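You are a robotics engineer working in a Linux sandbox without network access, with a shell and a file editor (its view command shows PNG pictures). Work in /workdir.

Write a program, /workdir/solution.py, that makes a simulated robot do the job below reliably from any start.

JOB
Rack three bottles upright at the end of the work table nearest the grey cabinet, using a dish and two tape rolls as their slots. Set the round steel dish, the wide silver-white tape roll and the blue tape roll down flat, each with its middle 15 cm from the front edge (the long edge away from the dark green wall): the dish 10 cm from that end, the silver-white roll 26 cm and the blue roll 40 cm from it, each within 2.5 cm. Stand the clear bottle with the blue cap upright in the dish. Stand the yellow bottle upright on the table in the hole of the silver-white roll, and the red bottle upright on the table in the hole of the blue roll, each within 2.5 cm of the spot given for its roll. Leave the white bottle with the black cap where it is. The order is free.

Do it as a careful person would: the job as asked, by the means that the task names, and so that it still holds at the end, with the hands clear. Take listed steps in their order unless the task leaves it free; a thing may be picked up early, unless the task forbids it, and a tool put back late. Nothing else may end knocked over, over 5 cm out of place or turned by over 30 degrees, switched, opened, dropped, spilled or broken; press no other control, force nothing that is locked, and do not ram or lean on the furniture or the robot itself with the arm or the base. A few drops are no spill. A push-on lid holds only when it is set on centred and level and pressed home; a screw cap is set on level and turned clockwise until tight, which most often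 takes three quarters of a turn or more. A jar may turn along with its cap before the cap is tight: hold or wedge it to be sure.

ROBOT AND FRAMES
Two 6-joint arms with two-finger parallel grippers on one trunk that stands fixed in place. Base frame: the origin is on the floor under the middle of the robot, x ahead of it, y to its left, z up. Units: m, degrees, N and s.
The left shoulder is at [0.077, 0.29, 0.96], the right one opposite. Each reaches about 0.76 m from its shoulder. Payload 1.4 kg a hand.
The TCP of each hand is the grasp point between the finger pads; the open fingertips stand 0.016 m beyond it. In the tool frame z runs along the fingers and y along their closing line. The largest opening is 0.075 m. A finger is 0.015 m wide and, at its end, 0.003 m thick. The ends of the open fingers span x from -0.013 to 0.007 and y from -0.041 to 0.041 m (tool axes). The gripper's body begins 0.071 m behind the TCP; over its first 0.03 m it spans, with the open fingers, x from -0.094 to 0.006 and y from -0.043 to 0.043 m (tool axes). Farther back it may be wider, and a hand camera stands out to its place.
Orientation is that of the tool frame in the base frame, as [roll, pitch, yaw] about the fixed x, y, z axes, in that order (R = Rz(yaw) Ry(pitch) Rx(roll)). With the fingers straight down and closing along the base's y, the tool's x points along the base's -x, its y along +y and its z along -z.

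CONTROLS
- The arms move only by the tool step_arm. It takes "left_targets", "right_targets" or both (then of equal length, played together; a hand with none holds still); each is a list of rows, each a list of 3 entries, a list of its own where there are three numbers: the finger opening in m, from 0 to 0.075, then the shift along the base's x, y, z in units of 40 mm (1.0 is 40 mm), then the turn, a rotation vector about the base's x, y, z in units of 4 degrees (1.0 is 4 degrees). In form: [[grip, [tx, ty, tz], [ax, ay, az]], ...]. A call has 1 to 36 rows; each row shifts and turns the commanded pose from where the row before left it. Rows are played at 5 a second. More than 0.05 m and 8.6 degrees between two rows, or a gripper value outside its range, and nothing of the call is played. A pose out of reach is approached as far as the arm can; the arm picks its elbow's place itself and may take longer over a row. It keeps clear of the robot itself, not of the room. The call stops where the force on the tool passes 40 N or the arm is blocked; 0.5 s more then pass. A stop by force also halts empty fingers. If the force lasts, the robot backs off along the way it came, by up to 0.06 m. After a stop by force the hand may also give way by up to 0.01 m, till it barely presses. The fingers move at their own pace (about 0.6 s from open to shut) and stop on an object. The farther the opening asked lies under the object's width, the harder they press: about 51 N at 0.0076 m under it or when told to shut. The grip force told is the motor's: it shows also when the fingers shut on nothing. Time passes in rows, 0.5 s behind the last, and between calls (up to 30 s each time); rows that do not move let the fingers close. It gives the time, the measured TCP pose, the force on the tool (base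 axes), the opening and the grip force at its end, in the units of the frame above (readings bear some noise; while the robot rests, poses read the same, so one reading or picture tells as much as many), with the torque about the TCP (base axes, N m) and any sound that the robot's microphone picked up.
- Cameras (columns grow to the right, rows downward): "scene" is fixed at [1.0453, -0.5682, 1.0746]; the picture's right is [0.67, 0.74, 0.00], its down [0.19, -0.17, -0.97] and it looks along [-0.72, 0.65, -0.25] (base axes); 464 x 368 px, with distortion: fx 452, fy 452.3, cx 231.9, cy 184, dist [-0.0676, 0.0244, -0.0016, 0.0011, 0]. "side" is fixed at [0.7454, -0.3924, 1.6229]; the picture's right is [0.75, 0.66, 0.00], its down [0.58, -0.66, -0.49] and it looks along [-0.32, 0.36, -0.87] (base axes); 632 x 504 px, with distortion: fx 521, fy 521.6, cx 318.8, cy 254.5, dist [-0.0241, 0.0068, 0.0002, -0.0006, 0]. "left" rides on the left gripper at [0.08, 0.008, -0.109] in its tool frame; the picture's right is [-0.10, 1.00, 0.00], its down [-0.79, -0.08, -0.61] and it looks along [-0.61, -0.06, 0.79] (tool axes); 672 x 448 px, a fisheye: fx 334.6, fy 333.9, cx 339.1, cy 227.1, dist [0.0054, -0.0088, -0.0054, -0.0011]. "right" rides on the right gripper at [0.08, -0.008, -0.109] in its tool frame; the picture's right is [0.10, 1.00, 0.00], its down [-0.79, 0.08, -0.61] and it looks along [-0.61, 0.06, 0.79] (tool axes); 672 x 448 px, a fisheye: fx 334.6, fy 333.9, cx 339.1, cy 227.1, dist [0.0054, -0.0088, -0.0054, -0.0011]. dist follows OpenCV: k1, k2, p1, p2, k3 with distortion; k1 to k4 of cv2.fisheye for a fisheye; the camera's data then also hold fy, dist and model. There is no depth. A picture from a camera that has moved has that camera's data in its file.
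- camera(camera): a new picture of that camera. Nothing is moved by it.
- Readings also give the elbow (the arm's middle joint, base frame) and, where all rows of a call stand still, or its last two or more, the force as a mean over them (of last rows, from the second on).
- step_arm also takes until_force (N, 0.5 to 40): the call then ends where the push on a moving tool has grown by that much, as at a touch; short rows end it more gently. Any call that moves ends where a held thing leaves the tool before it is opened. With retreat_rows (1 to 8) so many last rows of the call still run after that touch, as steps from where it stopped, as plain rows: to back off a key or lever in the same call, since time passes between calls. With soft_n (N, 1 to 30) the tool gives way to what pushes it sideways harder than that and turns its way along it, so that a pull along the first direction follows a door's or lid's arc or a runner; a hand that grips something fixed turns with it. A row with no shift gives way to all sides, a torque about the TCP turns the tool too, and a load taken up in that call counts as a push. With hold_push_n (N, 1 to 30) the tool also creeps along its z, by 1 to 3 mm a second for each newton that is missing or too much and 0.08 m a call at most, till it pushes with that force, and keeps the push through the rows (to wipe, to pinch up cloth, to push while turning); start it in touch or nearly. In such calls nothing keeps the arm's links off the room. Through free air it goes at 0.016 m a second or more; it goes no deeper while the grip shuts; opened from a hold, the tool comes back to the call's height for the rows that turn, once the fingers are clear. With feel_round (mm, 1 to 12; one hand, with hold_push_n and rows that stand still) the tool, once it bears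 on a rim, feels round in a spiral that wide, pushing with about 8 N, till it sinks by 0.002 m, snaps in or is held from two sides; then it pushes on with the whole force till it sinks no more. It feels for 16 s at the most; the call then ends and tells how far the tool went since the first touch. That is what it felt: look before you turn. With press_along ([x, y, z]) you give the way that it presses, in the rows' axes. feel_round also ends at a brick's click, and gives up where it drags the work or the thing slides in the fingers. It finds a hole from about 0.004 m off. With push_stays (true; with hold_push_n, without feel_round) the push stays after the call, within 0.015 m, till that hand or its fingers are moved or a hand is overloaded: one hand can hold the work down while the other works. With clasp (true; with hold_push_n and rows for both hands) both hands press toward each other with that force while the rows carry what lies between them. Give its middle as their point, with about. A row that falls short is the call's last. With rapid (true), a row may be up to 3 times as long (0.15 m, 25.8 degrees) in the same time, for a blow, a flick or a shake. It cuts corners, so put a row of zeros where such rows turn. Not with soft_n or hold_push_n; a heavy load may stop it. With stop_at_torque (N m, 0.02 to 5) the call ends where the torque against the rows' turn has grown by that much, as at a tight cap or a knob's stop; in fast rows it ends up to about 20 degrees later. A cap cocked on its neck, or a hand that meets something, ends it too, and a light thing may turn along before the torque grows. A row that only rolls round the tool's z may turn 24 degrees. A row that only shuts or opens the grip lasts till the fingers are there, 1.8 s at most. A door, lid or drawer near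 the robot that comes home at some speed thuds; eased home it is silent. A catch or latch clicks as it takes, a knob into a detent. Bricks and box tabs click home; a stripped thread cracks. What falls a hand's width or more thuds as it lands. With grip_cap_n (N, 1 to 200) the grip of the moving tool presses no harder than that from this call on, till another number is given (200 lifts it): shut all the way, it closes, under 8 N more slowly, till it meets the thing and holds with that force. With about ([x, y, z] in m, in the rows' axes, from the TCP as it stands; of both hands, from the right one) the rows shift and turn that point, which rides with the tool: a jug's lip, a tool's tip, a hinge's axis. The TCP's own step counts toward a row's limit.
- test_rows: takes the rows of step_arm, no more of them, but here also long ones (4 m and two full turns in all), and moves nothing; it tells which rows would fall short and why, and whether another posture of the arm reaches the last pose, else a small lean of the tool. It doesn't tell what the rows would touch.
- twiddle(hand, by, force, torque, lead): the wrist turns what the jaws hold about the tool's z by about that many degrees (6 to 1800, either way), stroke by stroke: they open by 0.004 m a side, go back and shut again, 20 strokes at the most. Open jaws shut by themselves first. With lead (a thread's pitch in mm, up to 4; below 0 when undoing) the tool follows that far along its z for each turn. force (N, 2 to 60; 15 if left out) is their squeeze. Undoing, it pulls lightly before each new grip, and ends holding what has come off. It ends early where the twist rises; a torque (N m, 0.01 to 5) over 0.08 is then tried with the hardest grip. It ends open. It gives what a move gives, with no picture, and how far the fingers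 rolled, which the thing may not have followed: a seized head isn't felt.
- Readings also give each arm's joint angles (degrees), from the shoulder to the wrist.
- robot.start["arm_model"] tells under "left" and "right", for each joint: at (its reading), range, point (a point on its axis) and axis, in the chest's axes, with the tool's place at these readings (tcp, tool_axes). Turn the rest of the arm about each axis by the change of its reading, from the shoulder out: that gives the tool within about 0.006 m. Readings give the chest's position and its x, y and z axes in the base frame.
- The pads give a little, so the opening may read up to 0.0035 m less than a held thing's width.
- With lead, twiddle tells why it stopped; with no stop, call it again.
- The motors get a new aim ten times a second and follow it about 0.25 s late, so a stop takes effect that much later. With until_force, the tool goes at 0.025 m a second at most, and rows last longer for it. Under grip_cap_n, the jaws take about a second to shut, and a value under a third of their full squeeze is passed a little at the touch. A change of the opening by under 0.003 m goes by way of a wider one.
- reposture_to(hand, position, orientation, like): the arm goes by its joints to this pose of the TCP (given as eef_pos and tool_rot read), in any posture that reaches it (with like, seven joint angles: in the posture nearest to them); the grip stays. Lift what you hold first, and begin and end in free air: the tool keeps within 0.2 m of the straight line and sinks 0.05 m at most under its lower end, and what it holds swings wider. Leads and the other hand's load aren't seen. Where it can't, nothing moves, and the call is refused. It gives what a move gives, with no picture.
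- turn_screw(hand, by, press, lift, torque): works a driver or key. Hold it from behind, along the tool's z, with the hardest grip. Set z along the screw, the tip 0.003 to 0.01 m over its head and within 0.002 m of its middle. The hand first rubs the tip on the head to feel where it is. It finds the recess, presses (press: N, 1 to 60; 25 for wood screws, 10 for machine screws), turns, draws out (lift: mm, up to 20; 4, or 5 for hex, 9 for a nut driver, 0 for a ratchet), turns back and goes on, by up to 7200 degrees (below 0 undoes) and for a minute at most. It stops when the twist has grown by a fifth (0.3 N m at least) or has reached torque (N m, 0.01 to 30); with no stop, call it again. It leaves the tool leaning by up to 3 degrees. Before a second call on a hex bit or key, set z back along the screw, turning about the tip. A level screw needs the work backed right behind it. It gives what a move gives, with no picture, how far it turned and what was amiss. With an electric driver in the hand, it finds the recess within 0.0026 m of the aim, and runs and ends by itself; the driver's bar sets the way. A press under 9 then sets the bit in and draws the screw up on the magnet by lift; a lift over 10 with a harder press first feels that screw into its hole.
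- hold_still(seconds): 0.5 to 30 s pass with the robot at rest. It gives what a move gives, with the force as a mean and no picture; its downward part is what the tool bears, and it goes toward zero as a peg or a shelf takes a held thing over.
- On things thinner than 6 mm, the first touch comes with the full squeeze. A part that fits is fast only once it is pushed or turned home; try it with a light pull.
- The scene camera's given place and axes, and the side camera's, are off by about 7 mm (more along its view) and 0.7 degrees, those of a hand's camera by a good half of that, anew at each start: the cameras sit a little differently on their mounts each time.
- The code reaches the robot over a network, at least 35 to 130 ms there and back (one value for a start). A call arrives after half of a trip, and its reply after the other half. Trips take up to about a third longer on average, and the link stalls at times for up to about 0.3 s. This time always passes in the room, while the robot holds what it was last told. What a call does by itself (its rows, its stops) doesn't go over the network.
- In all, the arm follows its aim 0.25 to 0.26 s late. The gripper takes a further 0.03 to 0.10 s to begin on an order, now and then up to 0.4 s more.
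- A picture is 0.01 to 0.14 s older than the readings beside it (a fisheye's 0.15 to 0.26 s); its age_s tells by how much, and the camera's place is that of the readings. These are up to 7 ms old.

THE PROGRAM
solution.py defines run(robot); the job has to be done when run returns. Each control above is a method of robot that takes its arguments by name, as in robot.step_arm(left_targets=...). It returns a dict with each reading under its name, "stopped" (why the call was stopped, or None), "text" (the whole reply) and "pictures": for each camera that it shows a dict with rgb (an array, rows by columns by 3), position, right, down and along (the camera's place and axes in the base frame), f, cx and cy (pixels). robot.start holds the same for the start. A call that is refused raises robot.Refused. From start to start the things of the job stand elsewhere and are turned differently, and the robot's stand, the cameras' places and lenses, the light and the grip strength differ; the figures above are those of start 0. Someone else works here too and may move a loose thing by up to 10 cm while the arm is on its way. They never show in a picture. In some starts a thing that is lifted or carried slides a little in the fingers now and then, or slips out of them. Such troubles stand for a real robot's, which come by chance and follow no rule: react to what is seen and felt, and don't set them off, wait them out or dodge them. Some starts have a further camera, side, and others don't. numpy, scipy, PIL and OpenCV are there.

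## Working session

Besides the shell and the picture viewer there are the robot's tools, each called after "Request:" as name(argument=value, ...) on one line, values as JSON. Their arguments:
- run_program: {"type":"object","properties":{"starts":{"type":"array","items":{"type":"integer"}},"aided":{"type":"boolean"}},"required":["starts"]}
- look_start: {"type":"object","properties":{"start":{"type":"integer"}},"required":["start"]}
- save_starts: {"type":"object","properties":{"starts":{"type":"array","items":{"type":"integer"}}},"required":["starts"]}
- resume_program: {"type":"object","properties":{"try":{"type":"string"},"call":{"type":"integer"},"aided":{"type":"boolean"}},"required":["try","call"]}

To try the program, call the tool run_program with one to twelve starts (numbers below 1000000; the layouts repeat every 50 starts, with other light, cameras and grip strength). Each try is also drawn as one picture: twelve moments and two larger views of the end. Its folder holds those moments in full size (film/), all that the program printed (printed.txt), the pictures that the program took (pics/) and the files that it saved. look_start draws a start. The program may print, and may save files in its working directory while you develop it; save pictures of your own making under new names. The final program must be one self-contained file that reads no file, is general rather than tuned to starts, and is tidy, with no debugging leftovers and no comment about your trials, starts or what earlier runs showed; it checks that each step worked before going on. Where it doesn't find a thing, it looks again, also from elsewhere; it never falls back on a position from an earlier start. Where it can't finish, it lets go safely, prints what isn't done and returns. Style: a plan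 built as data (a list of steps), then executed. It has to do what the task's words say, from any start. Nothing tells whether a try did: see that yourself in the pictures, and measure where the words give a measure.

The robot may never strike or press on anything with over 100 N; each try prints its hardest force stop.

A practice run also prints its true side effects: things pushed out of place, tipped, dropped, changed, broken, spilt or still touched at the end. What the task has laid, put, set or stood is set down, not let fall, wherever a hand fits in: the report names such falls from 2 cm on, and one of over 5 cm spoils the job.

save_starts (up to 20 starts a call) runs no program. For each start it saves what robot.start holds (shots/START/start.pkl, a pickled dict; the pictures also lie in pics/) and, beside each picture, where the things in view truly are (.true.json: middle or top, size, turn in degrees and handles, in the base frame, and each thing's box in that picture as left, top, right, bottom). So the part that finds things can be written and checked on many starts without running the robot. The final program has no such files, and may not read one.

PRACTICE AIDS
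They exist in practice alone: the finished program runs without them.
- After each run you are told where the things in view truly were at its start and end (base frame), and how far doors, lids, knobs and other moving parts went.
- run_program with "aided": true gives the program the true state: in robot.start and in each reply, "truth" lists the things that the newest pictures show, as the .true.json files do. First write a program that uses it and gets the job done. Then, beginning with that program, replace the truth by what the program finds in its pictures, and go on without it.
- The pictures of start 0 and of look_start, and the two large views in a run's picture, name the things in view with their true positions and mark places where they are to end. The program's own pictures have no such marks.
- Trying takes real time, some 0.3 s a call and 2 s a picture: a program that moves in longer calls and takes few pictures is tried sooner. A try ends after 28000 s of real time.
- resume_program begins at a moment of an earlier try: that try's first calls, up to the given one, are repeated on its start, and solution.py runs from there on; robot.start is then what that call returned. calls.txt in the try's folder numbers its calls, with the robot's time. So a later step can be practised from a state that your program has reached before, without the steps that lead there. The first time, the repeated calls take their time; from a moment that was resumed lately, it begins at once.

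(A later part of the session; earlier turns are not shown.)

```bash
cd /workdir && cat src/d_plan.py
```

```text
# ---------------------------------------------------------------- grasps

# A hold, in the thing's frame: distance from its axis, height of the grasp point, height at which
# the tapering pads are centred, lean of the wall in degrees, opening before, width held, and cost.
Hold = namedtuple("Hold", "radius height level lean opening width cost")
Grasp = namedtuple("Grasp", "tool opening width cost")

SMALL_BOTTLE_HOLDS = [Hold(0, 0.088, 0.088, 0, WIDE_OPEN, 0.044, 0), Hold(0, 0.128, 0.123, 0, 0.054, 0.024, 0.3)]
HOLDS = {
    "dish": [Hold(0.073, 0.041, 0.041, 22, 0.036, 0.003, 0)],
    "silver roll": [Hold(0.046, 0.037, 0.048, 0, 0.055, 0.022, 0)],
    "blue roll": [Hold(0.046, 0.022, 0.025, 0, 0.052, 0.020, 0)],
    "clear bottle": [Hold(0, 0.165, 0.163, 0, 0.066, 0.030, 0)],
    "yellow bottle": SMALL_BOTTLE_HOLDS,
    "red bottle": SMALL_BOTTLE_HOLDS,
}
SPINS = frame(turn(np.arange(0, 360, 15)[:, None] * DEG * Z), np.zeros(3))
LIFT = 0.05
LEAST_CLEARANCE = 0.006


def grasps_of(hold):
    for pitch, side in itertools.product((0, 10, 20, 30, 40), (1, -1) if hold.radius else (1,)):
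        pad_middle = 0.0065 + (hold.level - hold.height) * np.tan((17.5 - pitch) * DEG)
        axes = turn(-side * hold.lean * DEG * X) @ turn(-pitch * DEG * Y) @ FINGERS_DOWN
        yield Grasp(frame(axes, (-pad_middle, side * hold.radius, hold.height)), hold.opening, hold.width,
                    hold.cost + 0.3 * ((pitch - 10) / 30) ** 2)


GRASPS = {name: [grasp for hold in holds for grasp in grasps_of(hold)] for name, holds in HOLDS.items()}


def strain(arm, tools):
    """Cost of the postures that reach tool poses and lift from them; infinite out of reach."""
    joints = arm.solve(np.array([tools, shift(LIFT * Z) @ tools]))
    slack = arm.slack(joints).min(0)
    twist = 0.04 * joints[0, ..., 5] ** 2 + 0.3 * (joints[0, ..., 4] - 90 * DEG) ** 2
    return np.where(slack > 0, 0.2 * ramp(slack, 8 * DEG, 0) + twist, np.inf)


def clearance(tools, balls, layout):
    """The least distance between balls that ride on the tool and the things of a layout."""
    least = np.ones(tools.shape[:-2])
    for name, pose in layout.items():
        distances = SHAPES[name].distance(carry(inv(pose) @ tools, balls[..., :3])) - balls[..., 3]
        least = np.minimum(least, distances.min(-1))
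    return least


def tightness(room):
    return np.where(room > LEAST_CLEARANCE, 1.5 * ramp(room, 0.03, 0) ** 2, np.inf)


def straying(tools, balls, table):
    """Cost of coming near the robot's trunk, or low over the back of the table, where tools lie."""
    points, radii = carry(tools, balls[..., :3]), balls[..., 3]
    across, _, height = np.moveaxis(local(table, points), -1, 0)
    room = np.minimum(np.maximum(0.28 - across, height - 0.04), points[..., 0] - 0.14) - radii
    return ramp(room.min(-1), 0.015, -0.03)


# ---------------------------------------------------------------- the plan

Step = namedtuple("Step", "thing hand grasp spot")    # spot: distances from the front edge and from the end

SPARE_SPOTS = list(itertools.product((0.09, 0.13, 0.17, 0.2), np.arange(0.26, 0.8, 0.04).round(2).tolist()))
TOLERANCE = 0.016


def goal_of(name):
    return FROM_FRONT, FROM_END[SLOT_OF.get(name, name)]


def spot_of(scene, name):
    across, off_end, _ = local(scene.pose["table"], scene.place(name)[:3, 3])
    return across, -off_end


def spots_of(scene):
    return {name: spot_of(scene, name) for name in scene.layout() if "table" in scene.pose}


def pose_at(scene, name, spot):
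    floor = SHAPES[SLOT_OF[name]].floor if name in SLOT_OF and spot == goal_of(name) else 0
    return scene.pose["table"] @ shift((spot[0], -spot[1], floor))


def unfinished(spots, tolerance=TOLERANCE):
    """The things of the job that are not yet where they belong."""
    def home(name):
        leeway = 0.01 * (SLOT_OF.get(name) == "dish")
        return name in spots and norm(np.subtract(spots[name], goal_of(name))) < tolerance + leeway

    return [name for name in JOB if not (home(name) and home(SLOT_OF.get(name, name)))]


def vacant(name, spot, spots):
    """Whether a thing fits at a spot among the others."""
    slot = SLOT_OF.get(name) if spot == goal_of(name) else None
    return slot not in unfinished(spots) and all(
        norm(np.subtract(spot, at)) > SHAPES[name].radius + SHAPES[other].radius + LEAST_CLEARANCE
        for other, at in spots.items() if other not in (name, slot))


def make_plan(scene):
    """The cheapest list of steps that finishes the job, or as much of it as can be done."""
    present = spots_of(scene)

    def pose(name, spot):
        return scene.pose[name] if spot == present[name] else pose_at(scene, name, spot)

    @cache
    def hands_at(name, spot):
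        return (np.array([pose(name, spot) @ SPINS @ grasp.tool for grasp in GRASPS[name]]),
                np.array([[gripper_balls(grasp.opening)] for grasp in GRASPS[name]]))

    @cache
    def effort(hand, name, spot):
        tools, balls = hands_at(name, spot)
        return strain(scene.arms[hand], tools) + straying(tools, balls, scene.pose["table"])

    @cache
    def room(name, spot, other, at):
        return clearance(*hands_at(name, spot), {other: pose(other, at)})

    def handling(hand, name, spot, spots):
        """Cost of each grasp and spin for having the thing in the hand at this spot."""
        costs = effort(hand, name, spot)
        if costs.min() < np.inf and len(spots) > 1:
            costs = costs + tightness(np.min([room(name, spot, *item) for item in spots.items() if item[0] != name], 0))
        return costs

    def single(name, spot, spots):
        for hand in HANDS if vacant(name, spot, spots) else ():
            placing = handling(hand, name, spot, spots).min(1) + [grasp.cost for grasp in GRASPS[name]]
            costs = handling(hand, name, spots[name], spots) + placing[:, None]
            kind, spin = np.unravel_index(costs.argmin(), costs.shape)
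            if costs.min() < np.inf:
                grasp = GRASPS[name][kind]
                yield 1 + costs.min(), [Step(name, hand, grasp._replace(tool=SPINS[spin] @ grasp.tool), spot)]

    def deliveries(name, spots):
        """Ways to the goal: in one go, or else by a spare spot where either hand takes it up anew."""
        ways = list(single(name, goal_of(name), spots))
        if vacant(name, goal_of(name), spots) and all(cost > 2 for cost, _ in ways):
            ways += [(cost + more, first + second) for spot in SPARE_SPOTS
                     for cost, first in single(name, spot, spots)
                     for more, second in single(name, goal_of(name), {**spots, name: spot})]
        return ways

    def asides(name, spots):
        goals = {slot: goal_of(slot) for slot in FROM_END}
        return [way for spot in SPARE_SPOTS if vacant(name, spot, goals) for way in single(name, spot, spots)]

    def burdened(name, spots):
        return any(0 < norm(np.subtract(at, spots[name])) + 1e-9 < SHAPES[name].hole
                   for other, at in spots.items() if other != name)

    @cache
    def finish(layout, detours):
        spots = dict(layout)
        movable = [name for name in JOB if name in scene.known() and not burdened(name, spots)]
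        choices = [deliveries(name, spots) for name in unfinished(spots) if name in movable]
        if detours and set(unfinished(spots)) & set(scene.known()) and not any(choices):
            choices, detours = [asides(name, spots) for name in movable], detours - 1
        plans = [(20 * len(unfinished(spots)), [])]
        for cost, steps in (min(ways, key=lambda way: way[0]) for ways in choices if ways):
            more, rest = finish(tuple({**spots, steps[-1].thing: steps[-1].spot}.items()), detours)
            plans.append((cost + more, steps + rest))
        return min(plans, key=lambda plan: plan[0])

    return finish(tuple(present.items()), 2)[1]


def setting_down(scene, hand, spot, opening):
    """Cost of each spin for setting down at a spot what the hand holds, just as it holds it."""
    arm, name, balls = scene.arms[hand], scene.load(hand), gripper_balls(opening)
    tools = pose_at(scene, name, spot) @ SPINS @ inv(scene.pose[name])
    beyond_reach = 3 - arm.slack(arm.solve(tools)) + 20 * norm(arm.tool(arm.reach(tools)) - tools, axis=(1, 2))
    return (np.minimum(strain(arm, tools), beyond_reach) + straying(tools, balls, scene.pose["table"])
            + tightness(clearance(tools, balls, scene.layout())))


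def refuge(scene, hand):
    """The handiest free spot for what the hand holds."""
    name, spots = scene.load(hand), spots_of(scene)
    below = spot_of(scene, name)
    choices = [goal_of(name), *SPARE_SPOTS] + [below] * bool(0.015 < below[0] < 0.3 - SHAPES[name].radius)
    return min(choices, key=lambda spot: (not vacant(name, spot, spots), 10 * norm(np.subtract(spot, below))
                                          + setting_down(scene, hand, spot, scene.arms[hand].gap + 0.03).min()))
```

```bash
cd /workdir && cat src/e_do.py
```

```text
# ---------------------------------------------------------------- ways through the air

CRUISE = TABLE_HEIGHT + 0.24
ROUNDS = 8


def lookout(x, y, heading):
    return frame(turn(heading * DEG * Z) @ turn(-12 * DEG * Y) @ FINGERS_DOWN, (x, y, CRUISE + 0.03))


PARKED = {"left": lookout(0.24, 0.51, 45), "right": lookout(0.24, -0.51, -45)}
LOOKOUTS = [("left", lookout(0.31, 0.27, 0)), ("right", lookout(0.31, -0.18, 0)), ("left", lookout(0.33, 0.06, -10)),
            ("right", lookout(0.42, -0.3, 35)), ("left", lookout(0.44, 0.25, -55)), ("right", lookout(0.44, -0.05, 60))]


def straight(start, goal, count=8):
    part = np.linspace(0, 1, count)[:, None]
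    return frame(turn(part * turn_between(start, goal)) @ start[:3, :3],
                 start[:3, 3] + part * (goal[:3, 3] - start[:3, 3]))


def route(scene, hand, goal, lowest):
    """Tool poses that go up, across and down to a goal: clear of all things, short and low."""
    arm, start, load = scene.arms[hand], scene.tool(hand), scene.load(hand)
    spin = np.diff(arm.reach(np.array([start, goal])), axis=0)[0] @ arm.axes[:, 2] * Z
    part = np.r_[np.zeros(5), np.linspace(0, 1, 25), np.ones(5)][:, None]
    rise = np.r_[np.arange(5) / 5, np.ones(25), np.arange(5)[::-1] / 5][:, None]
    rest = turn_between(start, turn(-spin) @ goal[:3, :3])
    line = start[:3, 3] + part * (goal[:3, 3] - start[:3, 3])
    sideways = np.cross(Z, line[-1] - line[0]) * np.sin(np.pi * part)
    ways = frame(turn(part * spin) @ turn(part * rest) @ start[:3, :3],
                 [line + bulge * sideways + rise * np.maximum(level - line[:, 2:], 0) * Z
                  for level in np.arange(lowest, CRUISE + 0.17, 0.025) for bulge in np.linspace(-0.4, 0.4, 9)])
    joints = arm.reach(ways)
    tools, balls = arm.tool(joints), gripper_balls(max(arm.gap, arm.grip))
    costs = (norm(np.diff(ways[..., :3, 3], axis=1), axis=-1).sum(-1)
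             + 10 * ramp(arm.slack(joints).min(-1), -9 * DEG, -15 * DEG)
             + norm(tools - ways, axis=(-1, -2)).max(-1) * (0.5 if load else 0.1))
    if load:
        shell = carry(scene.pose[load], SHAPES[load].shell)
        balls = np.vstack([balls, np.c_[shell, np.full(len(shell), 0.003)]])
        across, _, height = np.moveaxis(local(scene.pose["table"], (tools @ scene.pose[load])[..., :3, 3]), -1, 0)
        costs += 2 * height.mean(-1) + 5 * ramp(across, 0.07, -0.02).mean(-1)
    if "table" in scene.pose:
        costs += straying(tools, balls, scene.pose["table"]).max(-1)
    room = clearance(tools, balls, scene.layout())
    best = (costs + 4 * (ramp(room, 0.035, 0) ** 2).mean(-1) + 20 * ramp(room[:, 5:-5].min(-1), 0.012, -0.03)).argmin()
    if room[best, 5:-5].min() < min(0.003, room[best, 0]):
        raise Upset(f"the {hand} hand has no clear way")
    return tools[best]


# ---------------------------------------------------------------- doing

class Worker:
    """Moves the arms through the steps of a plan and checks what comes of each."""

    def __init__(self, robot):
        self.robot = robot
        self.arms = {hand: Arm(hand, robot.start) for hand in HANDS}
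        self.scene = Scene(self.arms, robot.start["pictures"])
        self.fixed_cameras = [camera for camera in robot.start["pictures"] if camera not in HANDS]
        for camera in (*self.fixed_cameras, *HANDS):
            self.scene.observe(camera, robot.start["pictures"][camera])

    # -- moving

    def play(self, hand, rows, **options):
        """Play rows of (shift, turn), then let the arm come to rest."""
        rows = [[self.arms[hand].grip, (step / 0.04).tolist(), (twist / (4 * DEG)).tolist()]
                for step, twist in [*rows, *np.zeros((2, 2, 3))]]
        for first in range(0, len(rows), 36):
            reply = self.robot.step_arm(**{hand + "_targets": rows[first:first + 36]}, **options)
            for arm in self.arms.values():
                arm.read(reply)
            if reply["stopped"]:
                raise Upset(f"the {hand} arm stopped: {reply['stopped']}")

    def follow(self, hand, poses, pace, **options):
        """Go through true tool poses at pace (m a row), starting and ending gently."""
        arm = self.arms[hand]
        joints = np.vstack([arm.joints, arm.reach(poses[1:]) - arm.bias])
        tools = arm.tool(joints)
        lengths = np.maximum(norm(np.diff(tools[:, :3, 3], axis=0), axis=1),
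                             0.27 * norm(turn_between(tools[:-1], tools[1:]), axis=1))
        progress = np.r_[0, np.cumsum(lengths + 1e-9)]
        count = int(progress[-1] / pace) + 3
        speed = np.minimum(np.minimum(np.arange(count) + 1, count - np.arange(count)), 3)
        marks = np.r_[0, np.cumsum(speed)] / speed.sum() * progress[-1]
        tools = arm.tool(np.transpose([np.interp(marks, progress, joint) for joint in joints.T]))
        self.play(hand, zip(np.diff(tools[:, :3, 3], axis=0), turn_between(tools[:-1], tools[1:])), **options)

    def travel(self, hand, goal, lowest=TABLE_HEIGHT):
        self.follow(hand, route(self.scene, hand, goal, lowest), 0.02 if self.scene.load(hand) else 0.03)

    def slide(self, hand, goal, **options):
        self.follow(hand, straight(self.scene.tool(hand), goal), 0.012, **options)

    def centre(self, hand, goal, tolerance):
        """Go level to above a pose, again and again while the soft joints lag behind."""
        for _ in range(3):
            here = self.scene.tool(hand)
            if apart(here, goal) > tolerance or norm(turn_between(here, goal)) > 2.5 * DEG:
                self.slide(hand, shift((here[2, 3] - goal[2, 3]) * Z) @ goal)
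                if apart(self.scene.tool(hand), goal) < tolerance:
                    break

    def sink(self, hand, goal, tolerance, beyond=0.0):
        for _ in range(3):
            if self.scene.tool(hand)[2, 3] > goal[2, 3] + tolerance:
                self.slide(hand, shift(-beyond * Z) @ goal, until_force=25)

    def rise(self, hand, height):
        goal = shift(height * Z) @ self.scene.tool(hand)
        for _ in range(3):
            if self.scene.tool(hand)[2, 3] < goal[2, 3]:
                self.slide(hand, shift(0.018 * Z) @ goal)

    def park(self, hand):
        if apart(self.scene.tool(hand), PARKED[hand]) > 0.05:
            self.travel(hand, PARKED[hand], CRUISE)

    def bring(self, hand, goal, opening):
        """Take an empty hand over the table, with the other one out of its way."""
        self.park(HANDS[hand == "left"])
        self.arms[hand].grip = opening
        self.travel(hand, goal, CRUISE)

    def set_grip(self, hand, opening):
        self.arms[hand].grip = opening
        self.play(hand, np.zeros((2, 2, 3)))

    # -- looking

    def look(self, camera):
        self.scene.observe(camera, self.robot.camera(camera=camera)["pictures"][camera])

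    def survey(self):
        """Look over the table, and from more and more places while something is not found."""
        for hand, pose in LOOKOUTS:
            self.bring(hand, pose, WIDE_OPEN)
            for camera in (*self.fixed_cameras, hand):
                self.look(camera)
            if "table" in self.scene.pose and not self.scene.missing:
                return
        if "table" not in self.scene.pose:
            raise Upset("the corner of the table is not to be seen")

    def expect(self, name, pose, tolerance):
        """The last picture has to show the thing at this pose."""
        if self.scene.sightings[name].match < Scene.DOUBTED or apart(self.scene.place(name), pose) > tolerance:
            raise Upset(f"the {name} is not seen where it was expected")

    def expect_room(self, name, tool, opening):
        others = {other: pose for other, pose in self.scene.layout().items() if other != name}
        if clearance(tool, gripper_balls(opening), others) < LEAST_CLEARANCE / 2:
            raise Upset(f"there is no room for the hand beside the {name}")

    def holds(self, hand):
        return self.arms[hand].grip == 0 and self.arms[hand].gap > 0.001

    # -- one step

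    def pick(self, name, hand, grasp):
        scene, planned = self.scene, self.scene.place(name)

        def target(height=0.0):
            return shift(height * Z) @ scene.place(name) @ grasp.tool

        def look_again():
            self.look(hand)
            self.expect(name, planned, 0.02)
            self.expect_room(name, target(), grasp.opening)

        self.bring(hand, target() @ shift((CRUISE - target()[2, 3]) / target()[2, 2] * Z), grasp.opening)
        look_again()
        self.travel(hand, target(SHAPES[name].height + 0.04 - grasp.tool[2, 3]))
        look_again()
        self.centre(hand, target(), 0.005)
        self.sink(hand, target(0.006), 0.012)
        look_again()
        self.sink(hand, target(), 0.002)
        self.centre(hand, target(), 0.003)
        self.set_grip(hand, 0.0)
        if not self.holds(hand) or abs(self.arms[hand].gap - grasp.width) > 0.008:
            self.set_grip(hand, grasp.opening)
            raise Upset(f"the fingers did not get hold of the {name}")
        scene.take(name, hand)
        self.rise(hand, 0.012)
        self.look(hand)
        slid = inv(scene.pose[name])[2, 3] - grasp.tool[2, 3]
        if not self.holds(hand) or scene.sightings[name].match < Scene.GONE or slid > 0.009:
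            raise Upset(f"the {name} does not sit well in the fingers")

    def place(self, name, hand, spot):
        scene, slot = self.scene, SLOT_OF.get(name) if spot == goal_of(name) else None
        opening = min(self.arms[hand].gap + 0.034, WIDE_OPEN)
        spin = SPINS[setting_down(scene, hand, spot, opening).argmin()]

        def destination():
            return scene.standing(name, scene.pose[slot][:2, 3]) if slot else pose_at(scene, name, spot)

        def target(height=0.0):
            return shift(height * Z) @ destination() @ spin @ inv(scene.pose[name])

        def look_again():
            self.look(hand)
            if not self.holds(hand):
                raise Upset(f"the {name} has slipped out")
            if not vacant(name, spot, spots_of(scene)):
                raise Upset(f"the place for the {name} is not ready")
            self.expect_room(name, target(), opening)

        self.travel(hand, target(0.03 + (SHAPES[slot].height - SHAPES[slot].floor if slot else 0)))
        look_again()
        self.centre(hand, target(), 0.005)
        self.sink(hand, target(0.012), 0.012)
        look_again()
        self.centre(hand, target(), 0.005)
        self.sink(hand, target(), 0.001, beyond=0.005)
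        if scene.tool(hand)[2, 3] > target(0.009)[2, 3]:
            raise Upset(f"the {name} does not go down")
        self.set_grip(hand, opening)
        scene.release(name)
        self.look(hand)
        self.rise(hand, destination()[2, 3] + SHAPES[name].height + 0.04 - scene.tool(hand)[2, 3])
        self.look(hand)
        self.expect(name, destination(), TOLERANCE)

    def do(self, step):
        self.pick(step.thing, step.hand, step.grasp)
        self.place(step.thing, step.hand, step.spot)

    def clear_hands(self):
        """Set down what a hand still holds, and raise the hands from the table."""
        for hand in HANDS:
            name = self.scene.load(hand)
            if name and self.holds(hand):
                self.look(hand)
                self.place(name, hand, refuge(self.scene, hand))
            elif name:
                self.scene.lose(name)
            self.rise(hand, CRUISE - 0.03 - self.scene.tool(hand)[2, 3])


def run(robot):
    worker = Worker(robot)
    for _ in range(ROUNDS):
        try:
            worker.clear_hands()
            worker.survey()
            plan = make_plan(worker.scene)
            if not plan:
                break
            for step in plan:
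                worker.do(step)
        except (Upset, robot.Refused) as upset:
            print("Planning again:", upset)
    spots = spots_of(worker.scene)
    left = unfinished({name: spots[name] for name in worker.scene.known() if name in spots})
    print("Not done: " + ", ".join(left) if left else "All three bottles are racked.")
```

```bash
cd /workdir && cat dev/rec.py dev/show.py dev/fake.py dev/p2.py dev/p1.py dev/common.py dev/mont.py; ls runs; ls runs/*14* | head -30
```

```text
# ---------------------------------------------------------------- practice recorder
import pickle as _pickle, time as _time, traceback as _tb, copy as _copy
_NAMES={'steel parts dish':'dish','duct tape':'silver roll','masking tape':'blue roll','distilled water bottle':'clear bottle','guitar polish bottle':'yellow bottle','string cleaner bottle':'red bottle','fret polish bottle':'white bottle'}
_LOG=[];_ST={'n':0,'truth':{},'fresh':set()}
np.set_printoptions(suppress=True,linewidth=250,precision=1)
import builtins as _b
_OUT=open('trace.txt','w')
def _p(*a): _b.print(*a,file=_OUT)
def print(*a): _b.print(_ST['n'],*a);_p('!!',*a)
def _truth(r):
    if 'truth' in r:
        _ST['fresh']=set()
        for t in r['truth']:
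            n=_NAMES.get(t['name'],'table' if t['name']=='work table' else None)
            if n: _ST['truth'][n]=t;_ST['fresh'].add(n)
class _Robot:
    def __init__(s,r): s._r=r;s.start=r.start;s.Refused=r.Refused;_truth(r.start)
    def __getattr__(s,k):
        def call(**a):
            _ST['n']+=1
            r=getattr(s._r,k)(**a);_truth(r)
            if k!='camera':
                h='left' if 'left_targets' in a else 'right'
                rows=a.get(h+'_targets',[])
                d=np.sum([x[1] for x in rows],0)*40 if rows else 0
                _p('  %3d t=%5.1f %s n=%2d d=%s p=%s g=%.1f/%.1f gf=%.0f F=%s %s%s'%(_ST['n'],r['clock'],h[0],len(rows),d,np.array(r[h+'_eef_pos'])*1e3,r[h+'_finger_gap']*1e3,rows[0][0]*1e3 if rows else -1,r[h+'_gripper_force'],np.array(r.get(h+'_mean force',r[h+'_ft_force'])),'STOP '+str(r['stopped']) if r['stopped'] else '',
                      ' '.join('['+x+': '+str(r[x])+']' for x in r if not x.startswith(('left_','right_','chest','left joints','right joints')) and x not in('stopped','text','clock','truth','pictures'))))
            return r
        return call
_observe=Scene.observe
def _obs(s,camera,picture,*a,**k):
    ok,png=cv2.imencode('.png',np.asarray(picture['rgb']),[cv2.IMWRITE_PNG_COMPRESSION,1])
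    ev=dict(kind='observe',n=_ST['n'],camera=camera,args=(a,k),picture={**picture,'rgb':png},arms={h:(x.joints.copy(),x.gap) for h,x in s.arms.items()},truth=dict(_ST['truth']),fresh=set(_ST['fresh']))
    _LOG.append(ev);t=_time.process_time()
    out=_observe(s,camera,picture,*a,**k)
    txt=[]
    T=_ST['truth']
    for n in SHAPES:
        if n in s.missing: txt.append(n[:3]+' MISSING');continue
        g=s.sightings[n]
        if g.share<0.05: continue
        e=''
        if n in T and 'table' in T and 'table' in s.pose:
            c=local(s.pose['table'],carry(s.place(n),np.array([[0,0,T[n]['size'][2]/2]]))[0]);tc=T['table']['centre']
            e=' e=%d,%d,%d'%tuple(np.rint((c-(np.array(T[n]['centre'])-[tc[0]-0.5,tc[1]+0.855,0.76]))*1e3))
            if s.holder[n] or T[n].get('tilt'): e+=' tilt %.0f/%s'%(np.degrees(np.arccos(min(1,s.place(n)[2,2]))),T[n].get('tilt'))
        elif s.holder[n]: e=' tilt %.0f z=%.0f'%(np.degrees(np.arccos(min(1,s.place(n)[2,2]))),(s.place(n)[2,3]-0.76)*1e3)
        txt.append('%s%s %.1f/%.2f%s'%(n[:3],'*' if s.holder[n] else '',g.share,g.match,e))
    _p('  %3d LOOK %s %.1fs'%(_ST['n'],camera,_time.process_time()-t),' | '.join(txt),'| tab %.2f'%s.sightings['table'].match)
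    return out
Scene.observe=_obs
def _wrap(name):
    f=getattr(Scene,name)
    def g(s,*a):
        _LOG.append(dict(kind=name,n=_ST['n'],args=a,arms={h:(x.joints.copy(),x.gap) for h,x in s.arms.items()}));return f(s,*a)
    setattr(Scene,name,g)
for _n in('take','release','lose'):
    if hasattr(Scene,_n): _wrap(_n)
_do=Worker.do
def _do2(s,st):
    R=st.grasp.tool[:3,:3]
    _p('STEP',st.thing,st.hand,st.spot,'p%d y%d o%d'%(np.degrees(np.arcsin(-R[2,0])),np.degrees(np.arctan2(-R[0,1],R[1,1])),st.grasp.opening*1e3))
    return _do(s,st)
Worker.do=_do2
_run=run
def run(robot):
    start={k:v for k,v in robot.start.items() if k!='pictures'}
    start['pictures']={c:{k:v for k,v in p.items() if k!='rgb'} for c,p in robot.start['pictures'].items()}
    _LOG.append(dict(kind='start',start=start))
    try: _run(_Robot(robot))
    except Exception: print(_tb.format_exc())
    finally: _pickle.dump(_LOG,open('log.pkl','wb'));_OUT.close()
import sys;sys.path.insert(0,'/workdir/dev')
from mont import *
L=pickle.load(open(f'/workdir/runs/{sys.argv[1]}/log.pkl','rb'));ns=eval(sys.argv[2]);ims=[];lab=[]
for e in L:
    if e['kind']=='observe' and e['n'] in ns:
        ims.append(cv2.imdecode(e['picture']['rgb'],1));lab.append('%d %s'%(e['n'],e['camera']))
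        print(e['n'],{k[:3]:(t['centre'],t['yaw'],t.get('tilt')) for k,t in e['truth'].items() if k in e['fresh'] and k!='table'})
mont(ims,min(len(ims),2 if len(ims)<5 else 3),'/tmp/m.png',lab)
import sys,time;sys.path.insert(0,'/workdir/dev')
from mont import *
exec(''.join(open('/workdir/src/'+f).read() for f in('a_head.py','b_arm.py','c_see.py','d_plan.py','e_do.py')))
exec(open('/workdir/dev/dbg.py').read())
np.set_printoptions(suppress=True,linewidth=250,precision=0)
class Fake:
    class Refused(Exception): pass
    def __init__(s,S,verbose):
        s.start=S;s.arms={h:Arm(h,S) for h in HANDS};s.T={h:a.tool(a.joints) for h,a in s.arms.items()};s.g={h:0.075 for h in HANDS};s.t=0;s.n=0;s.v=verbose;s.worst=9
    def step_arm(s,**a):
        s.n+=1
        for h in HANDS:
            zs=[];sl=[]
            for g,d,w in a.get(h+'_targets',[]):
                assert norm(d)*0.04<0.05 and norm(w)*4<8.6
                s.T[h]=frame(turn(np.array(w)*4*DEG)@s.T[h][:3,:3],s.T[h][:3,3]+np.array(d)*0.04);s.g[h]=g or W['w'];s.t+=0.2
                q=s.arms[h].solve(s.T[h]);sl.append(np.minimum(q-s.arms[h].low,s.arms[h].high-q).min());zs.append(s.T[h][2,3])
            if zs:
                s.worst=min(s.worst,min(sl))
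                if s.v: print('  ',h,len(zs),s.T[h][:3,3]*1e3,'zmax %.0f slack %.0f'%(max(zs)*1e3-760,min(sl)/DEG),q/DEG)
                l=W['sc'].load(h)
                if l: W['top'][l]=max(W['top'].get(l,0),max(zs)-0.76-W['h'])
        r={'stopped':None}
        for h in HANDS: r.update({h+'_eef_pos':s.T[h][:3,3],h+'_tool_rot':Rotation.from_matrix(s.T[h][:3,:3]).as_euler('xyz',degrees=True),h+'_finger_gap':s.g[h]})
        return r
    def camera(s,camera): return {'pictures':{camera:None}}
W={}
def obs(sc,c,p):
    W['sc']=sc
    if 'table' not in sc.pose:
        for n,p in th.items(): sc.lay(n,shift(p),0.01)
        sc.put('table',shift([*tb,0.76]),np.eye(6))
    sc.sightings={n:Sighting(1,1) for n in SHAPES}
Scene.observe=obs
do=Worker.do
def do2(s,st):
    W['w']=st.grasp.width;W['h']=st.grasp.tool[2,3]
    if len(starts)<3: print(st.thing,st.hand,st.spot)
    do(s,st)
Worker.do=do2
starts=eval(sys.argv[1])
for s in starts:
    S,T=load(s);th,tb=truthmap(T);t=time.time();f=Fake(S,len(starts)<3);W['top']={}
    run(f);print(s,'cpu %.1f'%(time.time()-t),'calls',f.n,'t %.0f'%f.t,'worst slack %.1f'%(f.worst/DEG),{k[:3]:round(v*1e3) for k,v in W['top'].items()})
import sys,time;sys.path.insert(0,'/workdir/dev')
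from mont import *
exec(''.join(open('/workdir/src/'+f).read() for f in('a_head.py','b_arm.py','c_see.py','d_plan.py')))
exec(open('/workdir/dev/dbg.py').read())
np.set_printoptions(suppress=True,linewidth=250,precision=1)
for s in eval(sys.argv[1]):
    S,T=load(s);th,tb=truthmap(T);t=time.time()
    arms={h:Arm(h,S) for h in HANDS};sc=Scene(arms,S['pictures'])
    for n,p in th.items(): sc.lay(n,shift(p),0.01)
    sc.put('table',shift([*tb,0.76]),np.eye(6))
    P=make_plan(sc)
    def d(st):
        R=st.grasp.tool[:3,:3]; return '%s/%s%s[p%d y%d o%d]'%(st.thing[:3],st.hand[0],'' if st.spot==goal_of(st.thing) else str(st.spot),np.degrees(np.arcsin(-R[2,0])),np.degrees(np.arctan2(-R[0,1],R[1,1])),st.grasp.opening*1e3)
    print(s,'%.1fs'%(time.time()-t),len(P),' '.join(map(d,P)))
import sys,time;sys.path.insert(0,'/workdir/dev')
from mont import *
exec(''.join(open('/workdir/src/'+f).read() for f in('a_head.py','b_arm.py','c_see.py')))
exec(open('/workdir/dev/dbg.py').read())
np.set_printoptions(suppress=True,linewidth=250,precision=1)
cams=sys.argv[1].split(',');starts=eval(sys.argv[2]);ims=[]
for s in starts:
    S,T=load(s);th,tb=truthmap(T);t=time.time()
    arms={h:Arm(h,S) for h in HANDS};sc=Scene(arms,S['pictures'])
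    for c in cams:
        sc.observe(c,S['pictures'][c])
        if len(starts)<4: ims.append(overlay(sc,c,S['pictures'][c]))
    E=np.array([sc.pose[n][:2,3]-th[n][:2] for n in sc.known()]);m=np.median(E,0) if len(E) else np.zeros(2)
    print('%2d %.1fs'%(s,time.time()-t),'common %5.1f %5.1f'%tuple(m*1e3),' '.join('%s %4.0f %.2f|'%(n[:3],norm(sc.pose[n][:2,3]-th[n][:2]-m)*1e3,sc.sightings[n].match) if n in sc.known() else n[:3]+' --------- |' for n in SHAPES),
      ((sc.pose['table'][:2,3]-tb-m)*1e3,'%.2f'%sc.sightings['table'].match) if 'table' in sc.pose else None,''.join(h[0] for h in sc.calibrated))
if ims: mont(ims,3,'/tmp/m.png')
import pickle,json,glob,numpy as np,cv2
def load(s):
    d=pickle.load(open(f'/workdir/shots/{s}/start.pkl','rb'))
    T={}
    for f in glob.glob(f'/workdir/shots/{s}/pics/*.true.json'):
        for t in json.load(open(f))['things']:
            k=(t['name'],tuple(t.get('centre',t.get('top'))))
            T[k]=t
    return d,list(T.values())
def byname(T):
    return {t['name']:t for t in T}
import sys;sys.path.insert(0,'/workdir/dev')
from common import *
def mont(ims,cols,out,labels=None):
    h=max(i.shape[0] for i in ims);w=max(i.shape[1] for i in ims)
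    rows=(len(ims)+cols-1)//cols
    M=np.zeros((rows*h,cols*w,3),np.uint8)
    for k,i in enumerate(ims):
        i=np.ascontiguousarray(i).copy()
        if labels: cv2.putText(i,str(labels[k]),(5,20),0,0.6,(255,255,0),2)
        M[k//cols*h:k//cols*h+i.shape[0],k%cols*w:k%cols*w+i.shape[1]]=i
    cv2.imwrite(out,M[:,:,::-1])
if __name__=='__main__':
    for c,n,cols in (('scene',12,4),('side',9,3),('left',9,3),('right',9,3)):
        mont([load(s)[0]['pictures'][c]['rgb'] for s in range(n)],cols,f'/tmp/m_{c}.png',list(range(n)))
003_start1
004_start0
004_start1
004_start2
004_start3
005_start10
005_start11
005_start12
005_start13
005_start14
005_start2
005_start4
005_start5
005_start6
005_start7
005_start8
005_start9
006_start7
calls.txt
film
film.png
log.pkl
pics
printed.txt
solution.py
trace.txt
```

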